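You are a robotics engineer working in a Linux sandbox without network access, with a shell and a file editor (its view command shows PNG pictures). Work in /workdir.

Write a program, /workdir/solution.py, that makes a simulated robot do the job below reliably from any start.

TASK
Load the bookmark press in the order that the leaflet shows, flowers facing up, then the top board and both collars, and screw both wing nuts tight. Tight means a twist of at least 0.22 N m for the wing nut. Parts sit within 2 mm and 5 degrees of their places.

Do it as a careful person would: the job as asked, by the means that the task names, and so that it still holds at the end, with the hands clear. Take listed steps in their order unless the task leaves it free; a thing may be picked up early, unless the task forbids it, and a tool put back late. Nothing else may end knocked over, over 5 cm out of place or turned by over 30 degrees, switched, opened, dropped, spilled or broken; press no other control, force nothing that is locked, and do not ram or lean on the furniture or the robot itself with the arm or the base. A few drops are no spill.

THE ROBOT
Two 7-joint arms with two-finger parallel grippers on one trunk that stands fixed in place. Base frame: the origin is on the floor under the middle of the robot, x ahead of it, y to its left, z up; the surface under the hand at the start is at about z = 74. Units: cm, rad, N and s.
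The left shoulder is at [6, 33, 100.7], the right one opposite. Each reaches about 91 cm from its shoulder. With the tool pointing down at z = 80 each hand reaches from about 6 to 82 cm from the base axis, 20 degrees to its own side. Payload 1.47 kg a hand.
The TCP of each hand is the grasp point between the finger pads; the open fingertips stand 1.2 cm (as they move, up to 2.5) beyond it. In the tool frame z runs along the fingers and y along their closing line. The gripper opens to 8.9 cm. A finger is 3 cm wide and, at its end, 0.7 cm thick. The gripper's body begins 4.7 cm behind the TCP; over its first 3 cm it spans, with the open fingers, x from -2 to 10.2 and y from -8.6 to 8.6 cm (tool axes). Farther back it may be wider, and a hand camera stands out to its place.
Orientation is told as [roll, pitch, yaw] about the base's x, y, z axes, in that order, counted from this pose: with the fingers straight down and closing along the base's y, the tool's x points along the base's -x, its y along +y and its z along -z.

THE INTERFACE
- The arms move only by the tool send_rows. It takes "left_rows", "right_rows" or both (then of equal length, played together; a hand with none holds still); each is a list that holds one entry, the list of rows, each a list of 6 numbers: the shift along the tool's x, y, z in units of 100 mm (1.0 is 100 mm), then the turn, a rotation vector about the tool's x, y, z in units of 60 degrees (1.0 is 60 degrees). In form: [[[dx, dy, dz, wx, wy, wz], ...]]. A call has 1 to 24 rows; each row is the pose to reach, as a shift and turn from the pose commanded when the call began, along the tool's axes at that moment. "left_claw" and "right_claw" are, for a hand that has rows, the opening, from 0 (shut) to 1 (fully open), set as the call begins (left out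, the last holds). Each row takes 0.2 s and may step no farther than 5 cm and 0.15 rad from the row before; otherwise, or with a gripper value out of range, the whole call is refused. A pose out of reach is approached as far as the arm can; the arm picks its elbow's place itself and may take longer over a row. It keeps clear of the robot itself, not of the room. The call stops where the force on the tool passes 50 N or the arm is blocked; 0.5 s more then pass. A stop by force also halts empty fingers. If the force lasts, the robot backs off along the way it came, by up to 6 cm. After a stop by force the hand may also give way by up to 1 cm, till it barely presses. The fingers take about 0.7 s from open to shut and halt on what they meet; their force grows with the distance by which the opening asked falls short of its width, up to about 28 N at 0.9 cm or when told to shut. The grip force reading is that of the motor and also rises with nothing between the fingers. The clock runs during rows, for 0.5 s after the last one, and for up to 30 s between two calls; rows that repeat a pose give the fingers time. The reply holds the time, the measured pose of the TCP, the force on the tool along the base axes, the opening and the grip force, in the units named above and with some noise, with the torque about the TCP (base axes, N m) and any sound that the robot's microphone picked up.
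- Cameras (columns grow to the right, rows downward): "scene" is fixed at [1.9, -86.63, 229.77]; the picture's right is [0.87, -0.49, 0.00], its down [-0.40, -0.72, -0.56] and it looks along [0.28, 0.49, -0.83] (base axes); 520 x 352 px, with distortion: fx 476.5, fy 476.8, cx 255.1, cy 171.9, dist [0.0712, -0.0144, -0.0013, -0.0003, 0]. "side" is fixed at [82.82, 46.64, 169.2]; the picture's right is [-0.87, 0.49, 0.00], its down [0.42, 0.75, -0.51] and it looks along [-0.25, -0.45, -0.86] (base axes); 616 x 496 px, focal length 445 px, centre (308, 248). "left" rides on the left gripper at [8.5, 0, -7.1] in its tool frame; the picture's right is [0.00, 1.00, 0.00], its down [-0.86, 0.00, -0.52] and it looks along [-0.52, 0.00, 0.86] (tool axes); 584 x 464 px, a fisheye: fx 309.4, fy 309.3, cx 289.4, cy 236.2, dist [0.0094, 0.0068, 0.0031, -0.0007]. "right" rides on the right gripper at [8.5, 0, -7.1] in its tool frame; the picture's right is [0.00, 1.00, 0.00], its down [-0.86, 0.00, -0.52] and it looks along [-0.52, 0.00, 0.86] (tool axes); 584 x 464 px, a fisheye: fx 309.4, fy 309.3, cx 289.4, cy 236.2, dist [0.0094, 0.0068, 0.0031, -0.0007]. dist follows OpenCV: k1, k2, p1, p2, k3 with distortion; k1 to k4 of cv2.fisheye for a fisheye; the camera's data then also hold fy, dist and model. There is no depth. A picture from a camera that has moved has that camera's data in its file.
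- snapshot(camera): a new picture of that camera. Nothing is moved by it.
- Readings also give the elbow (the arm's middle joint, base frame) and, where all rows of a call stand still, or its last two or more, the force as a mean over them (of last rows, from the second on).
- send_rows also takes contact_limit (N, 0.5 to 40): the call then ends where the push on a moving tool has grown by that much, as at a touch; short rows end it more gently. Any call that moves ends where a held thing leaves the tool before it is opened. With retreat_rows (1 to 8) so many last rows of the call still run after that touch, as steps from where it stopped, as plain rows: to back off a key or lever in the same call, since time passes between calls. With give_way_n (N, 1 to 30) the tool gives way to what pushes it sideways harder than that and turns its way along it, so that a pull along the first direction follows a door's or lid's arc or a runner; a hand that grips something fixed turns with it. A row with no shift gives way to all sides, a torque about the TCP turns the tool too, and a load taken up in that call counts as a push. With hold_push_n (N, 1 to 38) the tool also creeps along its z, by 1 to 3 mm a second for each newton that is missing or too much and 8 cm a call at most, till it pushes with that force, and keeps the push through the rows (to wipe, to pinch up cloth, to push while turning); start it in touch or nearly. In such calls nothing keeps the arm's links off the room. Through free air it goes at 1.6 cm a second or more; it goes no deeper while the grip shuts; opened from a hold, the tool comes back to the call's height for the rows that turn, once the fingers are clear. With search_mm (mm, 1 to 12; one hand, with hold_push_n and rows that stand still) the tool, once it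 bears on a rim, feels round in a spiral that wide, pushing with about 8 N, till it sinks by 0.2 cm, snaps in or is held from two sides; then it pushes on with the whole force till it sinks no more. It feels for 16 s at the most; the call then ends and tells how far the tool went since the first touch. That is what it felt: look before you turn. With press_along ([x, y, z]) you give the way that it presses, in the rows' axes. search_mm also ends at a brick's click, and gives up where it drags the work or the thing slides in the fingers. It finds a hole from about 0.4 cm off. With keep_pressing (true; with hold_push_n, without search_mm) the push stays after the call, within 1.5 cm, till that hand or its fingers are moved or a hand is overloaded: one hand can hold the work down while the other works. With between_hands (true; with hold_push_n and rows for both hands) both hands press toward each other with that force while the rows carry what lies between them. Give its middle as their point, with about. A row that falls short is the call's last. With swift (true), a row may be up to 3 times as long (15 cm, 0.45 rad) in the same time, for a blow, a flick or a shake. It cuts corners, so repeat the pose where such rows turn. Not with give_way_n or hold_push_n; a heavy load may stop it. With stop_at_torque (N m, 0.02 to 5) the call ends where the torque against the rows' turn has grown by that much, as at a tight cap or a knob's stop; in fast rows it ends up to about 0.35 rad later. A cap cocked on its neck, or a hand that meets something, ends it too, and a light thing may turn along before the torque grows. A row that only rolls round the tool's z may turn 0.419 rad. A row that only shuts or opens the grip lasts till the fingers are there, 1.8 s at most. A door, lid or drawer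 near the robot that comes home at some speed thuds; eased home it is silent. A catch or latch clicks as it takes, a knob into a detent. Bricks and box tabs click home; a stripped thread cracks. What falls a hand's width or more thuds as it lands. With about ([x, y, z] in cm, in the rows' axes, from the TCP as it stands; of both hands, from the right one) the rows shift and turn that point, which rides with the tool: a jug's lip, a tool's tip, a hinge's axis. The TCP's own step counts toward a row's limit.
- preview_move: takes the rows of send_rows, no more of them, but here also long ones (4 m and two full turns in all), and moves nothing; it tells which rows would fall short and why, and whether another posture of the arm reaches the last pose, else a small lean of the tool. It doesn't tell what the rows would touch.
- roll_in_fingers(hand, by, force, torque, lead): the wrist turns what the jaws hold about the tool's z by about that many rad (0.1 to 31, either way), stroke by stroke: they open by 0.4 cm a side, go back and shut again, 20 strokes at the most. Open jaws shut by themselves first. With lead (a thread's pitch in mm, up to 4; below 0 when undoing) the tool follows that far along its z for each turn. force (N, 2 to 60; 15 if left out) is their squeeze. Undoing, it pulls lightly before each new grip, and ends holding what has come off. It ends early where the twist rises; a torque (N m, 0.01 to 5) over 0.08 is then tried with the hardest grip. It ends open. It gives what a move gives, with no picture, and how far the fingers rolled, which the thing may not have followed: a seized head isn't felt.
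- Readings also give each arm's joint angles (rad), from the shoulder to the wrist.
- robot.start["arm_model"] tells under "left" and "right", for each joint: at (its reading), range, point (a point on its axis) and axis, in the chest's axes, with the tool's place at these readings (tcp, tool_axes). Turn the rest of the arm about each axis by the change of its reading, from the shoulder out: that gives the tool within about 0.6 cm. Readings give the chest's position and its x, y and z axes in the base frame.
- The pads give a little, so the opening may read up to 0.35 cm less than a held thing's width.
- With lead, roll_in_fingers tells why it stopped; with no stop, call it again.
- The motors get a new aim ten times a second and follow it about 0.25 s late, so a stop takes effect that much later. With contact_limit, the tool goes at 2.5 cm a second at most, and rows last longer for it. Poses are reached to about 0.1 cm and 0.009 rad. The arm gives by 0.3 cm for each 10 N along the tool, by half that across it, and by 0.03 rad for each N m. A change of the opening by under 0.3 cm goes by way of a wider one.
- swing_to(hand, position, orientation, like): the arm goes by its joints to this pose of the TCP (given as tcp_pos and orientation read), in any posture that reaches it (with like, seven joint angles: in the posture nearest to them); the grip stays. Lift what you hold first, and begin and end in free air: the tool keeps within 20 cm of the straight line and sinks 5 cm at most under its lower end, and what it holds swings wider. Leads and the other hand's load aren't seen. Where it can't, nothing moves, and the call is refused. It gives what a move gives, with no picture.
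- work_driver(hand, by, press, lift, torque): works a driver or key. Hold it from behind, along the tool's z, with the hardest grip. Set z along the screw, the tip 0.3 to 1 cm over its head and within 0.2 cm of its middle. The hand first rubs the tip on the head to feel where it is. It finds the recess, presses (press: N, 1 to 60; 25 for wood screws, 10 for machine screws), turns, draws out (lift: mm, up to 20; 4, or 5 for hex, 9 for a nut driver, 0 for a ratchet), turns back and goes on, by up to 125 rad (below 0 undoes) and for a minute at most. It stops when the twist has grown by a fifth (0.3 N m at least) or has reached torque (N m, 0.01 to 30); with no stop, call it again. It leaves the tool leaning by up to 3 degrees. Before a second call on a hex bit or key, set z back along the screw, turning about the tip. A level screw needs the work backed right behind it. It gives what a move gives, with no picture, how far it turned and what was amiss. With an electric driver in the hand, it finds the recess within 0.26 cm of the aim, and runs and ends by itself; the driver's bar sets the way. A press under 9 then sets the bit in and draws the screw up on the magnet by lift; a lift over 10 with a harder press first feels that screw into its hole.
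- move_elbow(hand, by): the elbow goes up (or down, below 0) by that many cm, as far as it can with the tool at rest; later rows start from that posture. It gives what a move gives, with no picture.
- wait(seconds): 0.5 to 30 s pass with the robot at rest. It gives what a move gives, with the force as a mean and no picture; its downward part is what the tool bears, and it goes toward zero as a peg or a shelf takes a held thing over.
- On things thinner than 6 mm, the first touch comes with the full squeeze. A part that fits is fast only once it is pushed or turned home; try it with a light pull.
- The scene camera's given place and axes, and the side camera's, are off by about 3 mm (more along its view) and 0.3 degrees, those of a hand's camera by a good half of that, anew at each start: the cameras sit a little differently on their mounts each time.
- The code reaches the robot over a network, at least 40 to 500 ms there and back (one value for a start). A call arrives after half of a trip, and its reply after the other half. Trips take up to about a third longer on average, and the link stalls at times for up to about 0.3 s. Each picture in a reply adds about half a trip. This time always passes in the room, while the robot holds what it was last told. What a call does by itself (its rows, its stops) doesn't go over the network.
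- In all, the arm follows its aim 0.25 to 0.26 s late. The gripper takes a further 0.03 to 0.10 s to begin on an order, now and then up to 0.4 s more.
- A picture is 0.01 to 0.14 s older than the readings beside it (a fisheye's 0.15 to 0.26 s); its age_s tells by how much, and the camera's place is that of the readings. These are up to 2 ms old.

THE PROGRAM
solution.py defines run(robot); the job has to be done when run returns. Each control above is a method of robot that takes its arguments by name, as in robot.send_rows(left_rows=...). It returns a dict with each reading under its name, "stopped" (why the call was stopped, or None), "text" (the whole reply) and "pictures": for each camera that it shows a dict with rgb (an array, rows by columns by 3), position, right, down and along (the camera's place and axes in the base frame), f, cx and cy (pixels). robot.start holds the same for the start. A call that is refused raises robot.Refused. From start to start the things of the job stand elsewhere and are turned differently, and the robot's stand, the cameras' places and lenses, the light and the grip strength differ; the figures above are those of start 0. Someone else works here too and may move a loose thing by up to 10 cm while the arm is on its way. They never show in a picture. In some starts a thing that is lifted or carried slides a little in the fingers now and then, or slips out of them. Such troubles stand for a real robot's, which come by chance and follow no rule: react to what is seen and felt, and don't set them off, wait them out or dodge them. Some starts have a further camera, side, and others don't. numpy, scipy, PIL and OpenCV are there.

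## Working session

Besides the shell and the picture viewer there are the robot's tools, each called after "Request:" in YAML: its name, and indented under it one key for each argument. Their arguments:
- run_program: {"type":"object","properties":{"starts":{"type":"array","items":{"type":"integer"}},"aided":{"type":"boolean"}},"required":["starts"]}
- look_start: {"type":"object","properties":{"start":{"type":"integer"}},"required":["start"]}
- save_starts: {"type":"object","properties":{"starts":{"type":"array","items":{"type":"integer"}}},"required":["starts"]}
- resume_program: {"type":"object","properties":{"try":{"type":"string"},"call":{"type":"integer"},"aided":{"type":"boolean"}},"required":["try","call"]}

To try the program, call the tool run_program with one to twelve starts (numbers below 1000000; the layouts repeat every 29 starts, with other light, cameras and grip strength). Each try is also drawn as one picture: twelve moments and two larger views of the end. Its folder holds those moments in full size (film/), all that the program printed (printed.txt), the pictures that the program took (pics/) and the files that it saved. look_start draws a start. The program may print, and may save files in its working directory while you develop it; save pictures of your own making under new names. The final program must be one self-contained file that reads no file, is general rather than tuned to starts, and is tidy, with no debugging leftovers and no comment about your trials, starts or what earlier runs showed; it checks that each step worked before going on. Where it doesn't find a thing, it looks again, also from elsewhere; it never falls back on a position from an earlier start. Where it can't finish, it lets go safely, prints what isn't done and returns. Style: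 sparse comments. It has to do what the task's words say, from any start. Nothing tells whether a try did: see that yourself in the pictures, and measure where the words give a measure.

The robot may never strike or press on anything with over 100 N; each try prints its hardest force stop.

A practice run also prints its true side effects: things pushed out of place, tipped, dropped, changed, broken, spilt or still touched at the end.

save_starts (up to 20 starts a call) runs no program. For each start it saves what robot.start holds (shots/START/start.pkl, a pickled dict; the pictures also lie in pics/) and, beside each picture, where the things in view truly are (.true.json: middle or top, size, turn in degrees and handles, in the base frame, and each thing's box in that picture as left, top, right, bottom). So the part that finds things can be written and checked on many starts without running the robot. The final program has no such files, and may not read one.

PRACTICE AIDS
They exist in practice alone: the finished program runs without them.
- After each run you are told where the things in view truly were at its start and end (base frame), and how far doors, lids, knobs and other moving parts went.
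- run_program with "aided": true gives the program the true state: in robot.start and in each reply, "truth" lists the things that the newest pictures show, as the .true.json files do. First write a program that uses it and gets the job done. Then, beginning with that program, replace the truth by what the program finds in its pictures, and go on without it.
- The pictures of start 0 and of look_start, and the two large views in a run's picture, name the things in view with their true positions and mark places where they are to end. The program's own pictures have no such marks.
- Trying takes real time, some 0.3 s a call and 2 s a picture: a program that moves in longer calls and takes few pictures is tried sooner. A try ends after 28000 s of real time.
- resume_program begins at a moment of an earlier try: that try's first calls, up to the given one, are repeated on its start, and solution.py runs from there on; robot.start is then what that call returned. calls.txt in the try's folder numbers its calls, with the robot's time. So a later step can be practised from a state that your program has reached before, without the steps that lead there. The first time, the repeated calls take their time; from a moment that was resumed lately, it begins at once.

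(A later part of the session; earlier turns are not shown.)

View /workdir/view/a.png

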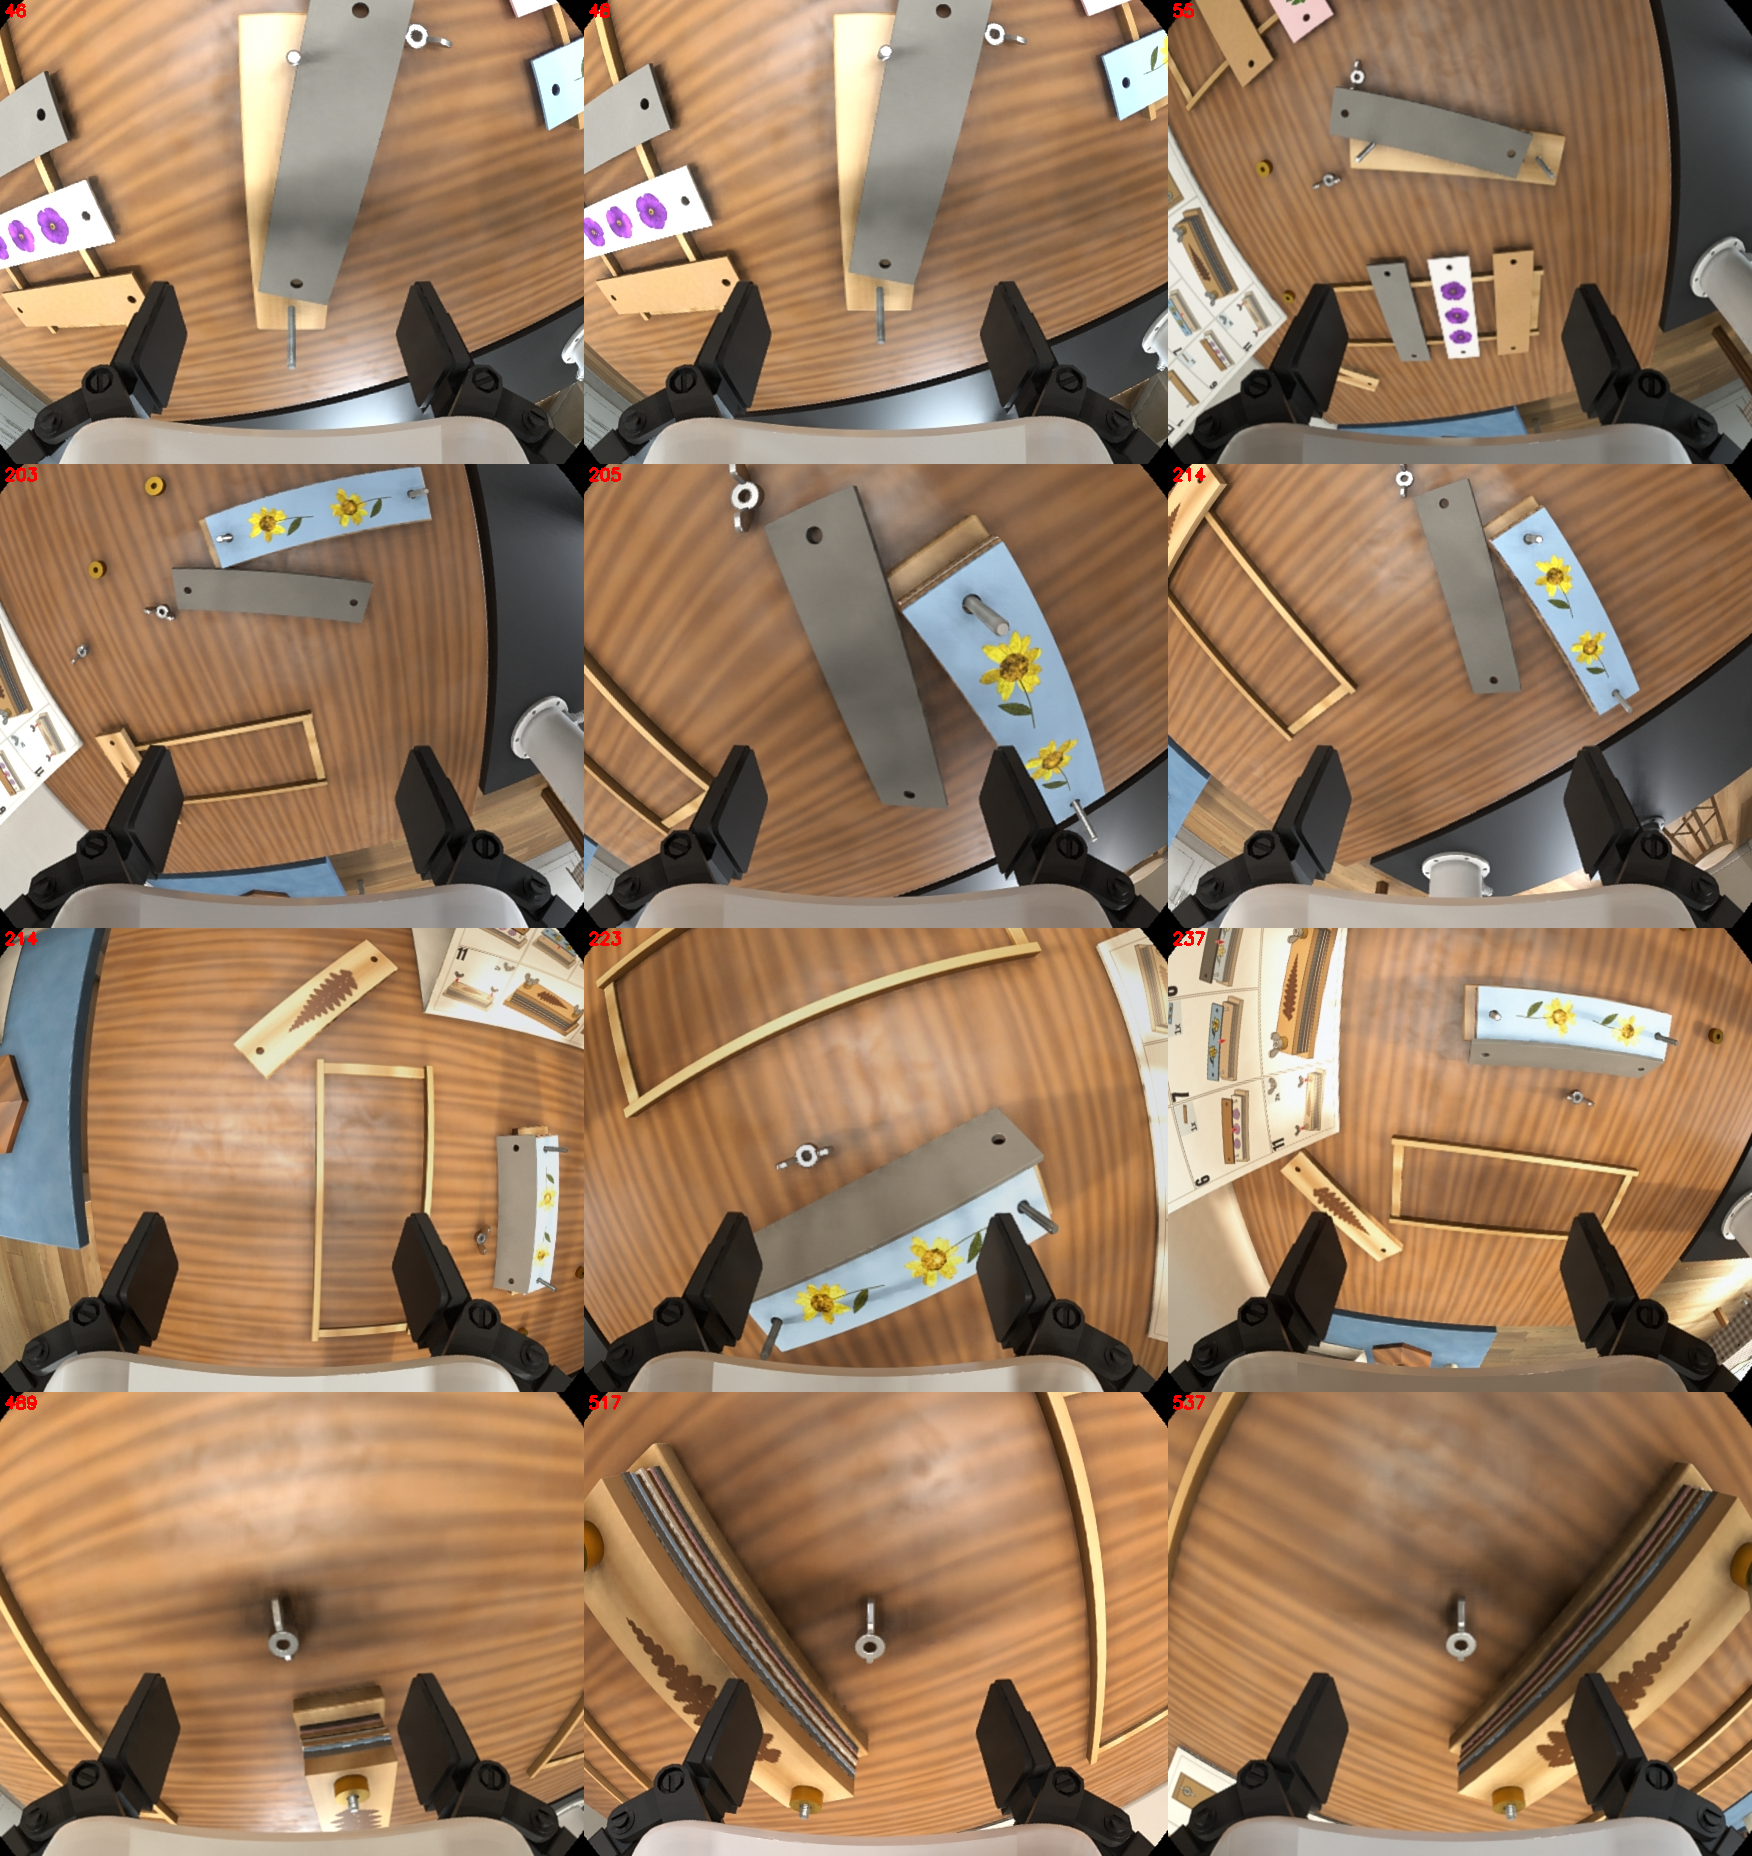

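```bash
cd /workdir && for f in runs/01[0-9]_*/log.txt; do grep -H -E "^\[[0-9]+\] drag" $f | cut -c1-170 | head -3; done | grep -v start124 | head -30; echo; for f in runs/0*/log.txt; do if ! grep -q INJECT $f; then grep -H -B1 -E "LOST" $f | grep -E "LOST|leaves|left the|thud|slip" | cut -c1-200; fi; done | head -60
```

```text
runs/016_start106/log.txt:[411] drag board [83.005 41.902 74.018] 0.000 0.000 5.000 2.749 6.500 0.350 0.000 left [79.918 44.196 74.   ] 1.936
runs/016_start109/log.txt:[175] drag board [90.148 45.274 74.038] 0.028 6.000 9.000 2.749 -6.500 0.650 0.000 left [85.712 53.396 74.   ] 0.921
runs/016_start123/log.txt:[140] drag board [81.531 22.626 78.522] 0.213 -16.000 9.000 3.927 0.000 0.650 0.000 left [75.118  0.262 74.   ] 1.568
runs/016_start123/log.txt:[166] drag board [81.442 22.553 78.604] 0.208 -16.000 9.000 3.927 0.000 0.650 0.000 left [75.019  0.189 74.   ] 1.567
runs/016_start123/log.txt:[193] drag board [81.568 22.771 78.299] 0.195 -16.000 9.000 3.927 0.000 0.650 0.000 left [75.187  0.407 74.   ] 1.570
runs/016_start128/log.txt:[112] drag card [51.548 12.983 74.951] 0.412 6.000 3.000 2.356 0.000 0 0.000 left [43.592 16.505 74.   ] 2.906
runs/016_start129/log.txt:[145] drag board [86.786 31.711 74.286] 0.023 11.000 7.000 2.749 -6.500 0.650 0.000 left [84.236 44.419 74.   ] 1.027
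runs/016_start88/log.txt:[196] drag felt [63.636  2.407 75.3  ] 0.554 0.000 9.000 2.749 -6.500 0 0.000 left [56.181  3.608 74.   ] 0.180
runs/016_start93/log.txt:[214] drag board [81.895 42.803 74.001] 0.001 0.000 3.000 2.749 0.000 0.350 0.000 left [79.123 43.951 74.   ] 1.814
runs/017_start126/log.txt:[214] drag felt [55.174 13.88  75.735] 0.527 6.000 9.000 0.785 -6.500 0.350 0.500 right [67.209 18.151 74.   ] -0.320
runs/017_start126/log.txt:[220] drag felt [55.265 14.122 76.27 ] 0.949 0.000 12.000 0.393 0.000 0.350 1.570 left [66.352 18.715 74.   ] 0.124
runs/017_start126/log.txt:[237] drag felt [55.081 14.024 75.898] 0.912 6.000 9.000 0.785 -6.500 0.350 0.500 right [67.197 18.534 74.   ] -0.279
runs/017_start181/log.txt:[237] drag board [83.216 25.913 74.64 ] 0.247 -6.000 5.000 3.927 6.500 0.350 0.000 left [81.461 16.631 74.   ] 1.851

runs/013_start0/log.txt:[174] LOST collar [88.288 27.147 74.   ]
runs/013_start0/log.txt:[178] LOST collar [88.339 27.121 74.   ]
runs/013_start8/log.txt-[165]  mv l 18 [45.7   4.26 85.92] err [10.24  9.64  1.71] op 0.01 F [-0.2 -2.   1. ] Tz 0.00  stopped in row 12 (left hand): the held thing left the tool; the commanded pose i
runs/013_start8/log.txt:[166] LOST felt [45.95   4.501 83.762]
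runs/014_start42/log.txt-[141]  mv l 24 [60.81  0.71 85.55] err [1.38 3.17 1.38] op 0.00 F [-1.6 -2.1  0.2] Tz 0.01 sag 0.19 J7 0.59  stopped in row 17 (left hand): the held thing left the tool; the c
runs/014_start42/log.txt:[142] LOST felt [61.165  1.076 83.554]
runs/014_start42/log.txt:[157] LOST felt [61.972  3.906 75.445]
runs/015_start51/log.txt:[220] LOST board [90.299 45.333 74.148]
runs/015_start69/log.txt:[164] LOST board [72.158 21.892 75.202]
runs/015_start71/log.txt:[154] LOST board [86.677 31.695 74.351]
runs/015_start71/log.txt:[165] LOST board [86.774 31.76  74.379]
runs/015_start71/log.txt:[176] LOST board [86.745 31.751 74.368]
runs/015_start71/log.txt:[187] LOST board [86.757 31.749 74.376]
runs/015_start71/log.txt:[198] LOST board [86.753 31.741 74.379]
runs/015_start71/log.txt:[209] LOST board [86.735 31.752 74.367]
runs/015_start71/log.txt:[220] LOST board [86.758 31.757 74.375]
runs/015_start71/log.txt:[231] LOST board [86.741 31.762 74.379]
runs/016_start109/log.txt:[185] LOST board [85.712 53.396 74.   ]
runs/016_start123/log.txt:[145] LOST board [81.531 22.626 78.522]
runs/016_start123/log.txt:[172] LOST board [81.442 22.553 78.604]
runs/016_start123/log.txt:[199] LOST board [81.568 22.771 78.299]
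runs/016_start123/log.txt:[249] LOST board [81.405 16.612 74.   ]
runs/016_start123/log.txt:[260] LOST board [80.779 18.678 75.189]
runs/016_start123/log.txt:[280] LOST board [80.15  16.101 74.   ]
runs/016_start123/log.txt:[291] LOST board [80.061 17.94  74.814]
runs/016_start123/log.txt:[302] LOST board [80.066 17.926 74.82 ]
runs/016_start129/log.txt:[154] LOST board [84.236 44.419 74.   ]
runs/016_start129/log.txt:[410] LOST nut [77.036  8.031 74.   ]
runs/016_start93/log.txt-[64]  mv r 24 [ 50.14 -15.88  85.87] err [ 12.15 -24.84   1.82] op 0.00 F [-0.2  2.  -0.2] Tz 0.02 sag 0.17 J7 1.36  stopped in row 8 (right hand): the held thing left the too
runs/016_start93/log.txt:[65] LOST pink [ 50.357 -16.121  84.05 ]
runs/016_start93/log.txt-[82]  mv r 24 [43.05  0.59 86.11] err [ 4.97 -8.42  1.47] op 0.01 F [ 0.1  0.1 -0.7] Tz 0.01 sag 0.33 J7 1.06  stopped in row 13 (right hand): the held thing left the tool; th
runs/016_start93/log.txt:[83] LOST pink [42.938  0.544 83.672]
runs/016_start93/log.txt:[223] LOST board [79.123 43.951 74.   ]
runs/016_start93/log.txt:[435] LOST nut [71.735 -3.485 74.   ]
runs/016_start93/log.txt-[445]  mv r 17 [51.08  4.45 83.06] err [10.31 -3.09 -2.34] op 0.00 F [-0.7  0.6  0.7] Tz -0.02 sag 0.32 J7 0.17  stopped in row 8 (right hand): the held thing left the tool; t
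runs/016_start93/log.txt:[446] LOST nut [51.175  4.125 80.129]
runs/017_start127/log.txt:[164] LOST board [72.223 21.909 75.202]
runs/017_start173/log.txt-[54]  mv r 19 [60.55 -3.53 85.57] err [-0.83 -6.76  1.46] op 0.02 F [-0.5  2.2 -1.4] Tz 0.02 sag 0.22 J7 -1.23  stopped in row 11 (right hand): the held thing left the tool; 
runs/017_start173/log.txt:[55] LOST pink [60.679 -3.922 83.804]
runs/017_start173/log.txt-[84]  mv r 19 [ 59.72 -13.12  85.43] err [ -1.7  -16.27   1.3 ] op 0.03 F [-0.9  2.8 -0.8] Tz 0.01 sag 0.19 J7 -1.26  stopped in row 9 (right hand): the held thing left the t
runs/017_start173/log.txt:[85] LOST pink [ 59.859 -13.508  83.619]
runs/017_start173/log.txt:[210] LOST board [71.836 34.42  75.202]
runs/017_start181/log.txt-[117]  mv l 22 [53.5  -6.12 85.67] err [ -4.17 -14.95   1.53] op 0.00 F [ 0.8  1.8 -0.1] Tz 0.06 sag 0.21 J7 -0.56  stopped in row 9 (left hand): the held thing left the tool
runs/017_start181/log.txt:[118] LOST blue [53.291 -6.527 83.729]
runs/017_start181/log.txt-[172]  mv l 9 [51.13  2.72 90.38] err [ 1.56  1.68 -1.42] op 0.00 F [ 0.4  0.  -0.3] Tz -0.01 sag 0.20 J7 0.32  stopped in row 5 (left hand): the held thing left the tool; th
runs/017_start181/log.txt:[173] LOST felt [51.58   2.383 88.17 ]
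runs/017_start181/log.txt-[196]  mv l 9 [53.06 -0.68 91.51] err [ 0.27  0.67 -0.29] op 0.00 F [ 0.7 -0.1  0.2] Tz -0.01 sag 0.22 J7 0.34  stopped in row 6 (left hand): the held thing left the tool; th
runs/017_start181/log.txt:[197] LOST felt [53.022 -0.602 89.163]
runs/017_start181/log.txt:[247] LOST board [81.461 16.631 74.   ]
runs/017_start181/log.txt:[268] LOST board [79.932 18.47  74.768]
runs/017_start181/log.txt:[510] LOST nut [74.743 13.442 74.   ]
runs/017_start181/log.txt:[514] LOST nut [74.701 13.503 74.   ]
```

```bash
cd /workdir && sed -n '/^\[16[0-9]\]/,/^\[27[0-9]\] LOST/p' runs/017_start181/log.txt | grep -v -E "^\[[0-9]+\] (tip|studs|lid)" | cut -c1-210 | sed -n 1,135p
```

```text
[160]  mv l 1 [57.52  8.72 83.57] err [ 0.14 -0.25 -0.33] op 5.21 F [ 0.2  0.2 -1. ] Tz 0.01 sag 0.25 J7 0.20  
[161] held felt q 0.911 [0.443 0.034 1.7  ] rv [-0.    -0.007 -0.004] {0:1.000 2:1.000 5:0.833}
[162]  mv l 11 [49.67  0.77 91.57] err [ 0.12 -0.34 -0.23] op 5.21 F [-0.4 -0.2  0.5] Tz -0.01 sag 0.17 J7 0.35  
[164]  mv l 11 [57.44  8.77 83.72] err [ 0.13 -0.23 -0.18] op 5.21 F [ 0.3 -1.1  0.6] Tz -0.01 sag 0.23 J7 0.20  
[165] held felt q 0.881 [0.484 0.04  2.273] rv [-0.    -0.008 -0.001] {0:1.000 2:1.000 4:1.000 5:0.750}
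[166]  mv l 11 [57.39  8.86 84.3 ] err [ 0.13 -0.17 -0.17] op 5.21 F [ 0.3 -0.8 -0.9] Tz 0.02 sag 0.23 J7 0.20  
[167] held felt q 0.921 [0.503 0.05  2.217] rv [-0.    -0.008 -0.001] {0:1.000 2:1.000 4:1.000 5:0.833}
[168]  mv l 9 [57.33  8.75 83.61] err [ 0.1  -0.24  1.6 ] op 5.21 F [-1.3  0.5 -0.5] Tz 0.00 sag 0.25 J7 0.22 {contact_limit:2.500} stopped in row 6 (left hand): the force on the tool changed by as much as was 
[170] held felt q 0.921 [0.474 0.046 2.265] rv [-0.    -0.009 -0.001] {0:1.000 2:1.000 4:1.000 5:0.833}
[170] caught 0.069 [-0.028  0.004 -0.048] [0.    0.002 0.   ]
[171]  mv l 8 [57.32  8.81 85.52] err [ 0.09 -0.18  0.01] op 5.21 F [0.8 0.  0. ] Tz -0.02 sag 0.24 J7 0.20  
[172] TEXT heard: thud
[172]  mv l 9 [51.13  2.72 90.38] err [ 1.56  1.68 -1.42] op 0.00 F [ 0.4  0.  -0.3] Tz -0.01 sag 0.20 J7 0.32  stopped in row 5 (left hand): the held thing left the tool; the commanded pose is now the 
[173] LOST felt [51.58   2.383 88.17 ]
[174]  mv l 8 [51.69  2.24 96.1 ] err [ 0.11 -0.14  0.1 ] op 8.87 F [0.1 0.3 0.1] Tz 0.02 sag 0.21 J7 0.13 {left_claw:1.000} 
[176]  mv l 10 [ 51.59   2.27 100.15] err [ 0.01 -0.11  0.15] op 8.87 F [-0.5 -0.8 -0.1] Tz 0.00 sag 0.12 J7 1.28 {left_claw:1.000} 
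[178]  mv l 19 [ 51.61   2.36 100.  ] err [ 0.03 -0.02  0.  ] op 8.87 F [ 0.8 -0.7  0.1] Tz 0.00 sag 0.24 J7 -1.05 {left_claw:1.000} 
[179] searched felt [(array([50.852,  1.424, 73.992]), np.float64(6.868805296638025e-05), np.float64(0.9716435185185185))]
[179] fetch felt [50.852  1.424 73.992] left True cost 0.760 skew 0.000 [-0.    -0.     2.265]
[180]  mv l 17 [50.8   1.37 81.3 ] err [-0.05 -0.05  0.04] op 8.87 F [ 0.1  0.7 -0.6] Tz 0.02 sag 0.21 J7 0.51 {left_claw:1.000} 
[182]  mv l 8 [52.21  6.11 85.32] err [-0.04 -0.11  0.06] op 8.87 F [ 0.  -0.8 -0.7] Tz 0.00 sag 0.16 J7 0.38 {left_claw:1.000} 
[184]  mv l 8 [50.82  1.4  81.27] err [-0.03 -0.02  0.01] op 8.87 F [1.2 0.  0. ] Tz -0.03 sag 0.20 J7 0.51 {left_claw:1.000} 
[184] seen felt [50.815  1.408 73.999] [-0.037 -0.016  0.006] dyaw -0.000 tilt 0.001 {0:0.938 1:1.000 2:0.969 3:0.214 4:0.833 5:1.000}
[185]  mv l 9 [50.79  1.38 77.96] err [-0.03 -0.03 -0.  ] op 6.54 F [0.7 0.4 0.1] Tz -0.01 sag 0.21 J7 0.53 {left_claw:0.745} 
[186]  mv l 6 [50.91  1.41 76.35] err [0.09 0.   0.09] op 6.54 F [ 0.8 -0.9  0.2] Tz 0.01 sag 0.22 J7 0.54 {contact_limit:4.000} 
[187]  mv l 4 [50.91  1.41 76.35] err [0.09 0.   0.08] op 5.22 F [ 0.6 -0.6 -0.2] Tz -0.01 sag 0.22 J7 0.54 {left_claw:0.000} 
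[188]  mv l 9 [50.83  1.31 78.76] err [ 0.01 -0.1  -0.01] op 5.22 F [-0.4  0.6  0.1] Tz 0.00 sag 0.25 J7 0.54  
[189] held felt q 1.000 [-0.073  0.023  2.332] rv [-0.    -0.009  0.002] {0:1.000 1:1.000 2:1.000 4:1.000 5:1.000}
[190]  mv l 9 [57.89  8.62 84.64] err [ 0.15 -0.11  0.11] op 5.22 F [ 0.6 -0.4  0.4] Tz -0.01 sag 0.23 J7 0.19  
[191] held felt q 0.963 [-0.096  0.034  2.281] rv [-0.    -0.007  0.   ] {0:1.000 1:1.000 2:1.000 4:0.917 5:1.000}
[192]  mv l 9 [57.79  8.67 83.56] err [ 0.03 -0.03  1.48] op 5.22 F [-0.1  0.1  0.4] Tz -0.03 sag 0.22 J7 0.19 {contact_limit:2.500} stopped in row 6 (left hand): the force on the tool changed by as much as was
[194] held felt q 1.000 [-0.082  0.043  2.306] rv [ 0.    -0.007  0.001] {0:1.000 1:1.000 2:1.000 4:1.000 5:1.000}
[194] caught -0.027 [-0.014  0.01  -0.025] [-0.    -0.001 -0.001]
[195]  mv l 9 [57.76  8.72 85.56] err [ 0.    0.02 -0.02] op 5.22 F [ 0.  -0.2  0.4] Tz -0.01 sag 0.21 J7 0.18  
[196] TEXT heard: thud
[196]  mv l 9 [53.06 -0.68 91.51] err [ 0.27  0.67 -0.29] op 0.00 F [ 0.7 -0.1  0.2] Tz -0.01 sag 0.22 J7 0.34  stopped in row 6 (left hand): the held thing left the tool; the commanded pose is now the 
[197] LOST felt [53.022 -0.602 89.163]
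[198]  mv l 19 [ 27.01  46.11 102.05] err [0.01 0.11 0.05] op 8.87 F [ 0.  -0.4 -0.3] Tz 0.01 sag 0.14 J7 0.11 {left_claw:1.000} 
[199]  mv r 18 [52.8  -0.58 95.82] err [-0.22  0.02 -0.18] op 8.86 F [ 0.3  0.8 -0.5] Tz 0.02 sag 0.02 J7 -0.02 {right_claw:1.000} 
[201]  mv r 10 [52.78 -0.55 99.86] err [-0.24  0.05 -0.14] op 8.86 F [0.  0.1 0.4] Tz -0.02 sag 0.03 J7 -1.18 {right_claw:1.000} 
[203]  mv r 19 [52.84 -0.58 99.76] err [-0.18  0.02 -0.24] op 8.86 F [-0.1  0.6  0.1] Tz 0.01 sag 0.06 J7 1.15 {right_claw:1.000} 
[204] searched felt [(array([52.958, -0.528, 73.991]), np.float64(0.00027341694468407626), np.float64(0.9579199735449736))]
[204] fetch felt [52.958 -0.528 73.991] right True cost 0.760 skew 0.000 [-0.    -0.     2.265]
[205]  mv r 11 [52.78 -0.45 81.12] err [-0.18  0.08 -0.14] op 8.86 F [-0.2 -0.7  0. ] Tz 0.03 sag 0.10 J7 0.95 {right_claw:1.000} 
[206] seen felt [52.965 -0.509 73.913] [ 0.007  0.019 -0.078] dyaw -0.000 tilt 0.009 {0:0.969 1:1.000 2:1.000 3:1.000 4:0.583 5:1.000}
[207]  mv r 9 [52.78 -0.49 77.75] err [-0.21  0.02 -0.13] op 6.57 F [ 0.4  0.3 -0.7] Tz 0.00 sag 0.10 J7 0.93 {right_claw:0.745} 
[208]  mv r 6 [52.78 -0.63 76.03] err [-0.21 -0.12 -0.15] op 6.57 F [1.2 0.1 0.6] Tz -0.02 sag 0.10 J7 0.93 {contact_limit:4.000} 
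[209]  mv r 4 [52.83 -0.52 76.3 ] err [-0.15 -0.01  0.13] op 5.22 F [-0.7  0.6  2.6] Tz 0.02 sag 0.11 J7 0.93 {right_claw:0.000} 
[210]  mv r 9 [52.83 -0.53 78.5 ] err [-0.14 -0.02 -0.17] op 5.22 F [ 0.  -0.1  0.1] Tz 0.01 sag 0.10 J7 0.94  
[211] held felt q 0.921 [0.168 0.04  2.261] rv [-0.     0.003  0.003] {0:1.000 2:1.000 4:0.833 5:1.000}
[212]  mv r 14 [57.38  8.77 84.37] err [-0.16 -0.04 -0.09] op 5.22 F [0.6 0.2 0. ] Tz 0.01 sag 0.11 J7 1.04  
[213] held felt q 1.000 [ 0.181 -0.     2.261] rv [-0.     0.003  0.004] {0:1.000 2:1.000 4:1.000 5:1.000}
[214]  mv r 8 [57.42  8.8  83.5 ] err [-0.15  0.    1.44] op 5.22 F [1.  0.8 0.4] Tz -0.08 sag 0.13 J7 1.04 {contact_limit:2.500} stopped in row 5 (right hand): the force on the tool changed by as much as was a
[216] held felt q 1.000 [0.165 0.042 2.231] rv [-0.     0.002  0.004] {0:1.000 2:1.000 4:1.000 5:1.000}
[216] caught 0.058 [0.016 0.042 0.03 ] [ 0.    -0.001  0.   ]
[217]  mv r 9 [57.4   8.82 85.7 ] err [-0.17  0.02  0.14] op 5.22 F [ 0.4 -1.3  0.6] Tz -0.02 sag 0.12 J7 1.04  
[218]  mv r 10 [56.   -3.64 91.89] err [-0.07  0.05  0.09] op 5.22 F [ 0.6 -0.1 -0.1] Tz -0.04 sag 0.08 J7 0.90  
[220]  mv r 12 [57.39  8.97 84.41] err [-0.2   0.1  -0.02] op 5.22 F [-0.5  0.1  0.7] Tz -0.02 sag 0.11 J7 1.05  
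[221] held felt q 1.000 [0.18  0.014 2.257] rv [-0.     0.003  0.004] {0:1.000 2:1.000 4:1.000 5:1.000}
[222]  mv r 8 [57.38  8.83 83.53] err [-0.16  0.03  1.47] op 5.22 F [-0.2 -0.9  0.4] Tz 0.00 sag 0.11 J7 1.05 {contact_limit:2.500} stopped in row 5 (right hand): the force on the tool changed by as much as was
[224] held felt q 1.000 [0.181 0.03  2.261] rv [-0.     0.002  0.004] {0:1.000 2:1.000 4:1.000 5:1.000}
[224] caught -0.021 [-0.002  0.015 -0.003] [ 0.    -0.001  0.   ]
[225]  mv r 9 [57.45  8.82 85.56] err [-0.09  0.02  0.  ] op 5.22 F [-0.1 -0.2 -0.9] Tz -0.01 sag 0.10 J7 1.05  
[226]  mv r 10 [55.94 -3.68 91.88] err [-0.13  0.02  0.08] op 5.22 F [ 0.5 -0.1 -0.2] Tz -0.01 sag 0.07 J7 0.90  
[228]  mv r 12 [57.42  8.94 84.53] err [-0.08  0.09  0.07] op 5.22 F [-0.1  0.2  1.5] Tz 0.00 sag 0.08 J7 1.05  
[229] held felt q 1.000 [0.165 0.034 2.527] rv [-0.    -0.002  0.   ] {0:1.000 2:1.000 4:1.000 5:1.000}
[230]  mv r 11 [57.37  8.89 84.76] err [-0.14  0.04  0.03] op 5.22 F [-0.6 -0.1  0.3] Tz 0.00 sag 0.07 J7 1.05  
[231] held felt q 0.960 [0.198 0.035 2.535] rv [-0.    -0.002  0.   ] {0:0.917 2:1.000 4:1.000 5:1.000}
[232]  mv r 9 [57.35  8.76 82.32] err [-0.14 -0.04 -0.01] op 5.22 F [0.1 1.  0.2] Tz -0.07 sag 0.10 J7 1.05 {contact_limit:2.500} 
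[233] held felt q 0.906 [0.161 0.003 2.517] rv [-0.001 -0.001  0.001] {0:1.000 2:1.000 4:0.833 5:0.917}
[234]  mv r 7 [57.46  8.71 80.33] err [-0.02 -0.09  0.  ] op 5.22 F [ 0.1 -0.7  0.1] Tz -0.03 sag 0.08 J7 1.05 {contact_limit:4.000} 
[235]  mv r 4 [57.46  8.7  80.33] err [-0.02 -0.1   0.  ] op 6.79 F [ 1.  -0.6 -0.5] Tz 0.02 sag 0.08 J7 1.05 {right_claw:0.767} 
[236]  mv r 8 [57.53  8.71 85.72] err [-0.13  0.02 -0.08] op 8.86 F [-0.4  0.3  0. ] Tz 0.03 sag 0.07 J7 1.05 {right_claw:1.000} 
[237] DONE felt
[237] drag board [83.216 25.913 74.64 ] 0.247 -6.000 5.000 3.927 6.500 0.350 0.000 left [81.461 16.631 74.   ] 1.851
[238]  mv r 21 [ 27.14 -46.08 102.15] err [ 0.14 -0.08  0.15] op 8.86 F [-0.3  0.2 -0.5] Tz 0.00 sag 0.64 J7 0.49 {right_claw:1.000} 
[239]  mv l 20 [83.82 32.06 84.01] err [ 0.02 -0.31  0.3 ] op 8.87 F [ 0.3 -0.1  0.1] Tz -0.02 sag 0.04 J7 -0.09 {left_claw:1.000} 
[241]  mv l 8 [78.79 32.   87.98] err [-0.02 -0.15  0.23] op 8.87 F [0.3 0.  0.4] Tz 0.02 sag 0.02 J7 -0.09 {left_claw:1.000} 
[243]  mv l 8 [83.82 32.12 84.03] err [ 0.02 -0.2   0.28] op 8.87 F [-0.1 -0.1  0.5] Tz 0.00 sag 0.03 J7 -0.09 {left_claw:1.000} 
[243] seen board [83.186 25.89  74.807] [-0.029 -0.023  0.167] dyaw -0.000 tilt 0.255 {0:0.906 1:1.000 2:0.808 3:0.857 4:1.000 5:1.000}
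[244]  mv l 10 [83.83 32.15 80.41] err [ 0.03 -0.22  0.2 ] op 2.06 F [-0.4  0.   0.2] Tz -0.01 sag 0.04 J7 -0.10 {left_claw:0.226} 
[245]  mv l 8 [83.79 32.26 78.76] err [-0.01 -0.11  1.05] op 2.06 F [-0.5  0.5  0.4] Tz 0.00 sag 0.04 J7 -0.11 {contact_limit:2} stopped in row 6 (left hand): the force on the tool changed by as much as was ask
[246]  mv l 23 [80.51 23.04 78.8 ] err [0.14 0.   0.05] op 2.06 F [1.8 1.1 4.2] Tz -0.03 sag 0.10 J7 0.35 {hold_push_n:4 press_along:[-0.34289780745545134, -1.1503997859949083e-16, 0.9393727128473789]} 
[247]  mv l 11 [80.36 22.99 83.42] err [-0.01 -0.05 -0.18] op 2.06 F [0.6 0.1 0. ] Tz 0.01 sag 0.09 J7 0.34  
[247] LOST board [81.461 16.631 74.   ]
[248]  mv l 10 [73.13 18.48 96.02] err [-0.12  0.07  0.02] op 8.81 F [0.4 0.2 0. ] Tz 0.04 sag 0.02 J7 0.01 {left_claw:1.000} 
[250]  mv l 8 [ 73.08  15.07 100.01] err [-0.13 -0.    0.01] op 8.81 F [-0.5  0.   0.5] Tz 0.00 sag 0.01 J7 0.07 {left_claw:1.000} 
[252]  mv l 8 [ 74.48  21.5  100.04] err [-0.11  0.03  0.04] op 8.81 F [-0.2  0.8  0.1] Tz 0.03 sag 0.00 J7 -0.06 {left_claw:1.000} 
[253] searched board [(array([79.964, 18.501, 74.841]), np.float64(0.23759422652632947), np.float64(0.9761904761904763))]
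[253] fetch board [79.964 18.501 74.841] left False cost 4.900 skew 0.000 [0.    0.87  1.896]
[254]  mv l 17 [79.52 18.42 81.88] err [-0.04 -0.07 -0.01] op 8.81 F [-0.1  0.3  0. ] Tz -0.01 sag 0.24 J7 -1.24 {left_claw:1.000} 
[256]  mv l 8 [74.5  18.24 85.83] err [-0.06 -0.04 -0.06] op 8.81 F [ 0.   0.7 -0.3] Tz 0.00 sag 0.19 J7 -1.19 {left_claw:1.000} 
[258]  mv l 8 [79.53 18.42 81.9 ] err [-0.03 -0.07  0.01] op 8.81 F [-0.1 -0.8  0.2] Tz 0.01 sag 0.25 J7 -1.24 {left_claw:1.000} 
[258] seen board [79.932 18.47  74.768] [-0.032 -0.031 -0.074] dyaw -0.001 tilt 0.246 {0:1.000 1:1.000 2:0.812 3:1.000 4:1.000 5:0.833}
[259]  mv l 8 [79.54 18.44 79.21] err [-0.01 -0.02 -0.01] op 6.63 F [-0.4 -1.2  0.2] Tz 0.03 sag 0.26 J7 -1.24 {left_claw:0.745} 
[260]  mv l 7 [79.62 18.4  76.81] err [ 0.07 -0.06 -0.01] op 6.63 F [-0.8  0.3  0.4] Tz -0.01 sag 0.24 J7 -1.24 {contact_limit:4.000} 
[261]  mv l 4 [80.07 18.33 78.27] err [ 0.52 -0.13  1.45] op 2.65 F [-3.7  0.4 13.4] Tz 0.08 sag 0.25 J7 -1.22 {left_claw:0.000} 
[262] TEXT left hand out of reach, approached as far as the arm can: row 1 (row 1: the arm is stretched; short by 0.0 cm and 0.07 rad)
[262]  mv l 4 [80.69 18.33 79.98] err [ 1.1  -0.12  3.06] op 6.69 F [0.7 0.  0.3] Tz 0.01 sag 0.24 J7 -1.21 {left_claw:0.745} 
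[263]  mv l 7 [78.42 18.52 78.69] err [-1.13  0.06 -3.13] op 6.69 F [0.1 1.2 0.1] Tz -0.02 sag 0.23 J7 -1.22  
[263] fetch board [79.932 18.47  74.768] left False cost 4.900 skew 0.000 [0.    0.87  1.896]
[264]  mv l 7 [79.59 18.46 81.83] err [ 0.04 -0.    0.01] op 8.86 F [1.1 0.7 0.3] Tz -0.01 sag 0.27 J7 -1.24 {left_claw:1.000} 
[266]  mv l 8 [74.61 18.36 85.9 ] err [0.04 0.02 0.08] op 8.86 F [-0.1  0.1 -0.1] Tz 0.01 sag 0.20 J7 -1.19 {left_claw:1.000} 
[268]  mv l 8 [79.57 18.44 81.84] err [ 0.   -0.02  0.02] op 8.86 F [0.1 0.5 0.1] Tz -0.02 sag 0.26 J7 -1.25 {left_claw:1.000} 
[268] seen board [79.802 18.425 75.219] [-0.129 -0.045  0.451] dyaw -0.003 tilt 0.422 {0:0.062 1:0.643 2:0.125 3:0.071 4:0.083 5:0.250}
[268] LOST board [79.932 18.47  74.768]
[269]  mv l 16 [75.89 19.35 95.99] err [ 0.08  0.07 -0.01] op 8.86 F [ 0.1 -0.2 -0.1] Tz -0.02 sag 0.04 J7 0.00 {left_claw:1.000} 
[271]  mv l 8 [ 71.79  16.8  100.04] err [0.08 0.05 0.04] op 8.86 F [ 0.5 -0.2  1. ] Tz -0.01 sag 0.01 J7 0.07 {left_claw:1.000} 
[273]  mv l 8 [ 73.05  23.17 100.08] err [ 0.08 -0.    0.08] op 8.86 F [ 0.2  0.3 -0.6] Tz -0.03 sag 0.02 J7 -0.05 {left_claw:1.000} 
[274] searched board [(array([81.178, 18.4  , 74.182]), np.float64(0.004644759653539099), np.float64(1.0))]
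[274] fetch board [81.178 18.4   74.182] left False cost 3.350 skew 0.200 [0.155 0.031 2.887]
[275]  mv l 19 [81.1  18.59 82.07] err [-0.04  0.02  0.  ] op 8.86 F [-0.1  0.5  0.5] Tz 0.00 sag 0.35 J7 -1.42 {left_claw:1.000} 
[276] seen board [81.155 18.488 74.265] [-0.022  0.089  0.083] dyaw 0.001 tilt 0.008 {0:1.000 1:1.000 2:1.000 4:1.000}
[277]  mv l 8 [81.09 18.61 79.45] err [-0.04 -0.04 -0.1 ] op 7.35 F [ 0.7  0.2 -0.7] Tz 0.00 sag 0.37 J7 -1.44 {left_claw:0.825} 
[278]  mv l 7 [81.11 18.66 77.12] err [-0.02  0.01 -0.03] op 7.35 F [-0.2 -0.4 -0.5] Tz 0.01 sag 0.33 J7 -1.46 {contact_limit:4.000} 
[279]  mv l 4 [81.1  18.65 77.22] err [-0.03 -0.    0.07] op 5.44 F [0.7 0.2 2.5] Tz -0.02 sag 0.37 J7 -1.46 {left_claw:0.000} 
[280]  mv l 9 [81.08 18.56 79.64] err [-0.05 -0.09 -0.01] op 5.38 F [-1.  -0.8 -1.1] Tz -0.03 sag 0.43 J7 -1.44  
[281] held board q 0.235 [-1.646  0.     2.462] rv [-0.    -0.651  0.   ] {0:1.000 1:0.000 2:0.095 4:0.250}
[282] restage [69.457 36.147 75.201]
[283]  mv l 15 [69.47 36.31 80.22] err [-0.01 -0.02  0.06] op 5.38 F [ 0.6 -1.  -0.6] Tz -0.03 sag 0.43 J7 -1.96  
[284] held board q 0.236 [-1.646  0.     2.462] rv [-0.    -0.651  0.   ] {0:1.000 1:0.000 2:0.100 4:0.250}
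[286]  mv l 7 [69.48 36.39 79.72] err [0.   0.06 0.06] op 5.38 F [-0.6  0.5 -1.4] Tz 0.03 sag 0.44 J7 -1.97  
[287]  mv l 6 [69.48 36.39 78.51] err [0.   0.06 0.45] op 5.38 F [-1.1  0.   0.2] Tz -0.01 sag 0.44 J7 -1.97 {contact_limit:3} stopped in row 6 (left hand): the force on the tool changed by as much as was asked
[289]  mv l 4 [69.48 36.39 78.52] err [0.   0.06 0.01] op 6.89 F [ 0.2 -0.2 -0.7] Tz -0.03 sag 0.44 J7 -1.97 {left_claw:0.777} 
[290]  mv l 8 [69.56 36.47 82.5 ] err [ 0.08  0.13 -0.01] op 6.89 F [ 0.5  0.1 -0.2] Tz 0.01 sag 0.42 J7 -1.95  
[290] fetch board [69.457 36.147 75.201] left True cost 0.000 skew 0.000 [0.    0.    2.435]
[291]  mv l 24 [69.41 36.16 82.68] err [-0.05 -0.02  0.06] op 8.88 F [ 0.9 -0.5  0. ] Tz 0.00 sag 0.11 J7 0.82 {left_claw:1.000} 
[292]  mv l 5 [69.45 36.12 82.7 ] err [-0.01 -0.03  0.06] op 8.88 F [ 0.4  0.4 -0.1] Tz -0.04 sag 0.20 J7 1.30 {left_claw:1.000} 
[294]  mv l 8 [64.57 37.   86.64] err [ 0.05  0.06 -0.01] op 8.88 F [-0.4 -0.3 -0.2] Tz 0.04 sag 0.16 J7 1.28 {left_claw:1.000} 
[296]  mv l 8 [69.49 36.15 82.66] err [0.03 0.   0.01] op 8.88 F [ 0.   0.6 -0.2] Tz -0.01 sag 0.22 J7 1.29 {left_claw:1.000} 
[296] seen board [69.379 35.993 75.251] [-0.078 -0.155  0.051] dyaw -0.147 tilt 0.037 {0:0.594 1:0.857 2:1.000 3:1.000 4:1.000 5:0.583}
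[296] fetch board [69.379 35.993 75.251] left True cost 0.000 skew 0.000 [0.    0.    2.435]
[297]  mv l 3 [69.3  36.06 82.68] err [ 0.01  0.04 -0.  ] op 8.88 F [ 0.7  0.3 -0.6] Tz -0.01 sag 0.18 J7 1.15 {left_claw:1.000} 
[298] seen board [69.349 35.991 75.364] [-0.03  -0.001  0.113] dyaw 0.003 tilt 0.009 {0:1.000 1:1.000 2:1.000 3:1.000 4:1.000 5:1.000}
[299]  mv l 8 [69.37 35.99 80.2 ] err [0.02 0.02 0.  ] op 6.59 F [0.4 0.5 0.2] Tz 0.04 sag 0.20 J7 1.17 {left_claw:0.745} 
```

```bash
cd /workdir && sed -n '/^\[12[0-9]\]/,/^\[237\] DONE/p' runs/017_start181/log.txt | grep -E "^\[[0-9]+\] (tip|studs|lid|caught|DONE|held|LOST)" | cut -c1-210; grep -c caught runs/01[5-7]*/log.txt | tr '\n' ' '; grep -i -E "base|press" runs/017_start181/printed.txt | head
```

```text
[135] held blue q 1.000 [-2.337  0.034  1.867] rv [-0.     0.004  0.002] {0:1.000 2:1.000 3:1.000 5:1.000}
[138] held blue q 0.921 [-2.293  0.065  1.917] rv [-0.     0.007  0.001] {0:1.000 2:1.000 3:1.000 5:0.833}
[138] tip [ 0.049 -0.047 -0.   ] 0.005 0.600
[140] lid card [ 0.028 -0.092 -0.005] 0.003 {0:1.000 1:1.000 2:1.000 3:0.714 4:0.833 5:0.833} None
[140] studs [[-0.018 -0.035 -0.   ] [-0.019  0.034  0.   ]] {0:0.600 1:1.000}
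[142] held blue q 0.927 [-2.257  0.025  2.529] rv [-0.001  0.084  0.001] {0:1.000 2:1.000 3:1.000 4:1.000 5:0.833}
[144] held blue q 0.952 [-2.263  0.046  2.544] rv [-0.001  0.084  0.002] {0:0.917 2:1.000 3:1.000 4:1.000 5:0.917}
[144] tip [ 0.047 -0.054 -0.   ] 0.001 0.400
[146] held blue q 0.818 [-2.262  0.019  2.531] rv [-0.001  0.085  0.003] {0:0.917 2:1.000 3:1.000 4:0.833 5:0.667}
[150] lid blue [ 0.016 -0.08   0.01 ] 0.001 {0:1.000 1:0.643 2:1.000 3:0.857 4:1.000 5:0.833} blue
[150] tip [ 0.031 -0.031 -0.001] 0.374 0.950
[150] studs [[-0.037  0.021 -0.001] [-0.037 -0.036 -0.   ]] {0:0.938 1:1.000}
[150] DONE blue
[158] held felt q 0.911 [0.399 0.019 1.697] rv [-0.    -0.003 -0.005] {0:1.000 2:1.000 5:0.833}
[161] held felt q 0.911 [0.443 0.034 1.7  ] rv [-0.    -0.007 -0.004] {0:1.000 2:1.000 5:0.833}
[161] tip [-0.399  0.031 -0.   ] -0.002 0.100
[163] lid blue [ 0.106 -0.062 -0.009] 0.005 {0:1.000 1:1.000 2:1.000 3:0.857 4:0.833 5:0.833} blue
[163] studs [[ 0.034 -0.039  0.   ] [ 0.034  0.075 -0.   ]] {0:1.000 1:1.000}
[165] held felt q 0.881 [0.484 0.04  2.273] rv [-0.    -0.008 -0.001] {0:1.000 2:1.000 4:1.000 5:0.750}
[167] held felt q 0.921 [0.503 0.05  2.217] rv [-0.    -0.008 -0.001] {0:1.000 2:1.000 4:1.000 5:0.833}
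[167] tip [-0.023 -0.055 -0.001] 0.888 0.900
[170] held felt q 0.921 [0.474 0.046 2.265] rv [-0.    -0.009 -0.001] {0:1.000 2:1.000 4:1.000 5:0.833}
[170] caught 0.069 [-0.028  0.004 -0.048] [0.    0.002 0.   ]
[173] LOST felt [51.58   2.383 88.17 ]
[189] held felt q 1.000 [-0.073  0.023  2.332] rv [-0.    -0.009  0.002] {0:1.000 1:1.000 2:1.000 4:1.000 5:1.000}
[191] held felt q 0.963 [-0.096  0.034  2.281] rv [-0.    -0.007  0.   ] {0:1.000 1:1.000 2:1.000 4:0.917 5:1.000}
[191] tip [-0.011 -0.024 -0.001] 1.228 1.000
[194] held felt q 1.000 [-0.082  0.043  2.306] rv [ 0.    -0.007  0.001] {0:1.000 1:1.000 2:1.000 4:1.000 5:1.000}
[194] caught -0.027 [-0.014  0.01  -0.025] [-0.    -0.001 -0.001]
[197] LOST felt [53.022 -0.602 89.163]
[211] held felt q 0.921 [0.168 0.04  2.261] rv [-0.     0.003  0.003] {0:1.000 2:1.000 4:0.833 5:1.000}
[213] held felt q 1.000 [ 0.181 -0.     2.261] rv [-0.     0.003  0.004] {0:1.000 2:1.000 4:1.000 5:1.000}
[213] tip [ 0.059  0.021 -0.001] 1.078 1.000
[216] held felt q 1.000 [0.165 0.042 2.231] rv [-0.     0.002  0.004] {0:1.000 2:1.000 4:1.000 5:1.000}
[216] caught 0.058 [0.016 0.042 0.03 ] [ 0.    -0.001  0.   ]
[219] lid blue [ 0.077 -0.094 -0.004] -0.002 {0:1.000 1:1.000 2:1.000 3:0.857 4:0.917 5:0.833} blue
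[219] studs [[ 0.029 -0.053  0.   ] [ 0.029 -0.017 -0.   ]] {0:0.550 1:1.000}
[221] held felt q 1.000 [0.18  0.014 2.257] rv [-0.     0.003  0.004] {0:1.000 2:1.000 4:1.000 5:1.000}
[221] tip [-0.022 -0.051 -0.   ] 0.611 0.450
[224] held felt q 1.000 [0.181 0.03  2.261] rv [-0.     0.002  0.004] {0:1.000 2:1.000 4:1.000 5:1.000}
[224] caught -0.021 [-0.002  0.015 -0.003] [ 0.    -0.001  0.   ]
[227] lid blue [ 0.135 -0.066 -0.002] -0.003 {0:1.000 1:1.000 2:1.000 3:0.714 4:0.833 5:0.917} blue
[227] studs [[ 0.058 -0.052  0.   ] [ 0.057  0.032 -0.   ]] {0:0.900 1:1.000}
[229] held felt q 1.000 [0.165 0.034 2.527] rv [-0.    -0.002  0.   ] {0:1.000 2:1.000 4:1.000 5:1.000}
[231] held felt q 0.960 [0.198 0.035 2.535] rv [-0.    -0.002  0.   ] {0:0.917 2:1.000 4:1.000 5:1.000}
[231] tip [ 0.012 -0.062 -0.001] 0.968 0.950
[233] held felt q 0.906 [0.161 0.003 2.517] rv [-0.001 -0.001  0.001] {0:1.000 2:1.000 4:0.833 5:0.917}
[237] lid felt [ 0.061  0.072 -0.017] 0.007 {0:0.938 1:1.000 2:1.000 3:0.929 4:0.750 5:0.917} felt
[237] tip [-0.058  0.014 -0.   ] 0.520 0.950
[237] studs [[ 0.06   0.009 -0.001] [ 0.06  -0.009 -0.   ]] {0:0.938 1:1.000}
[237] DONE felt
runs/015_start51/log.txt:0 runs/015_start57/log.txt:0 runs/015_start58/log.txt:0 runs/015_start60/log.txt:0 runs/015_start62/log.txt:0 runs/015_start65/log.txt:0 runs/015_start66/log.txt:0 runs/015_start68/log.txt:0 runs/015_start69/log.txt:0 runs/015_start70/log.txt:0 runs/015_start71/log.txt:0 runs/015_start75/log.txt:0 runs/016_start106/log.txt:3 runs/016_start109/log.txt:0 runs/016_start123/log.txt:0 runs/016_start125/log.txt:0 runs/016_start128/log.txt:0 runs/016_start129/log.txt:0 runs/016_start79/log.txt:0 runs/016_start84/log.txt:0 runs/016_start88/log.txt:2 runs/016_start90/log.txt:0 runs/016_start92/log.txt:3 runs/016_start93/log.txt:3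 runs/017_start117/log.txt:0 runs/017_start118/log.txt:1 runs/017_start120/log.txt:0 runs/017_start124/log.txt:1 runs/017_start126/log.txt:0 runs/017_start127/log.txt:0 runs/017_start130/log.txt:0 runs/017_start132/log.txt:0 runs/017_start133/log.txt:0 runs/017_start171/log.txt:0 runs/017_start173/log.txt:0 runs/017_start181/log.txt:4 
```

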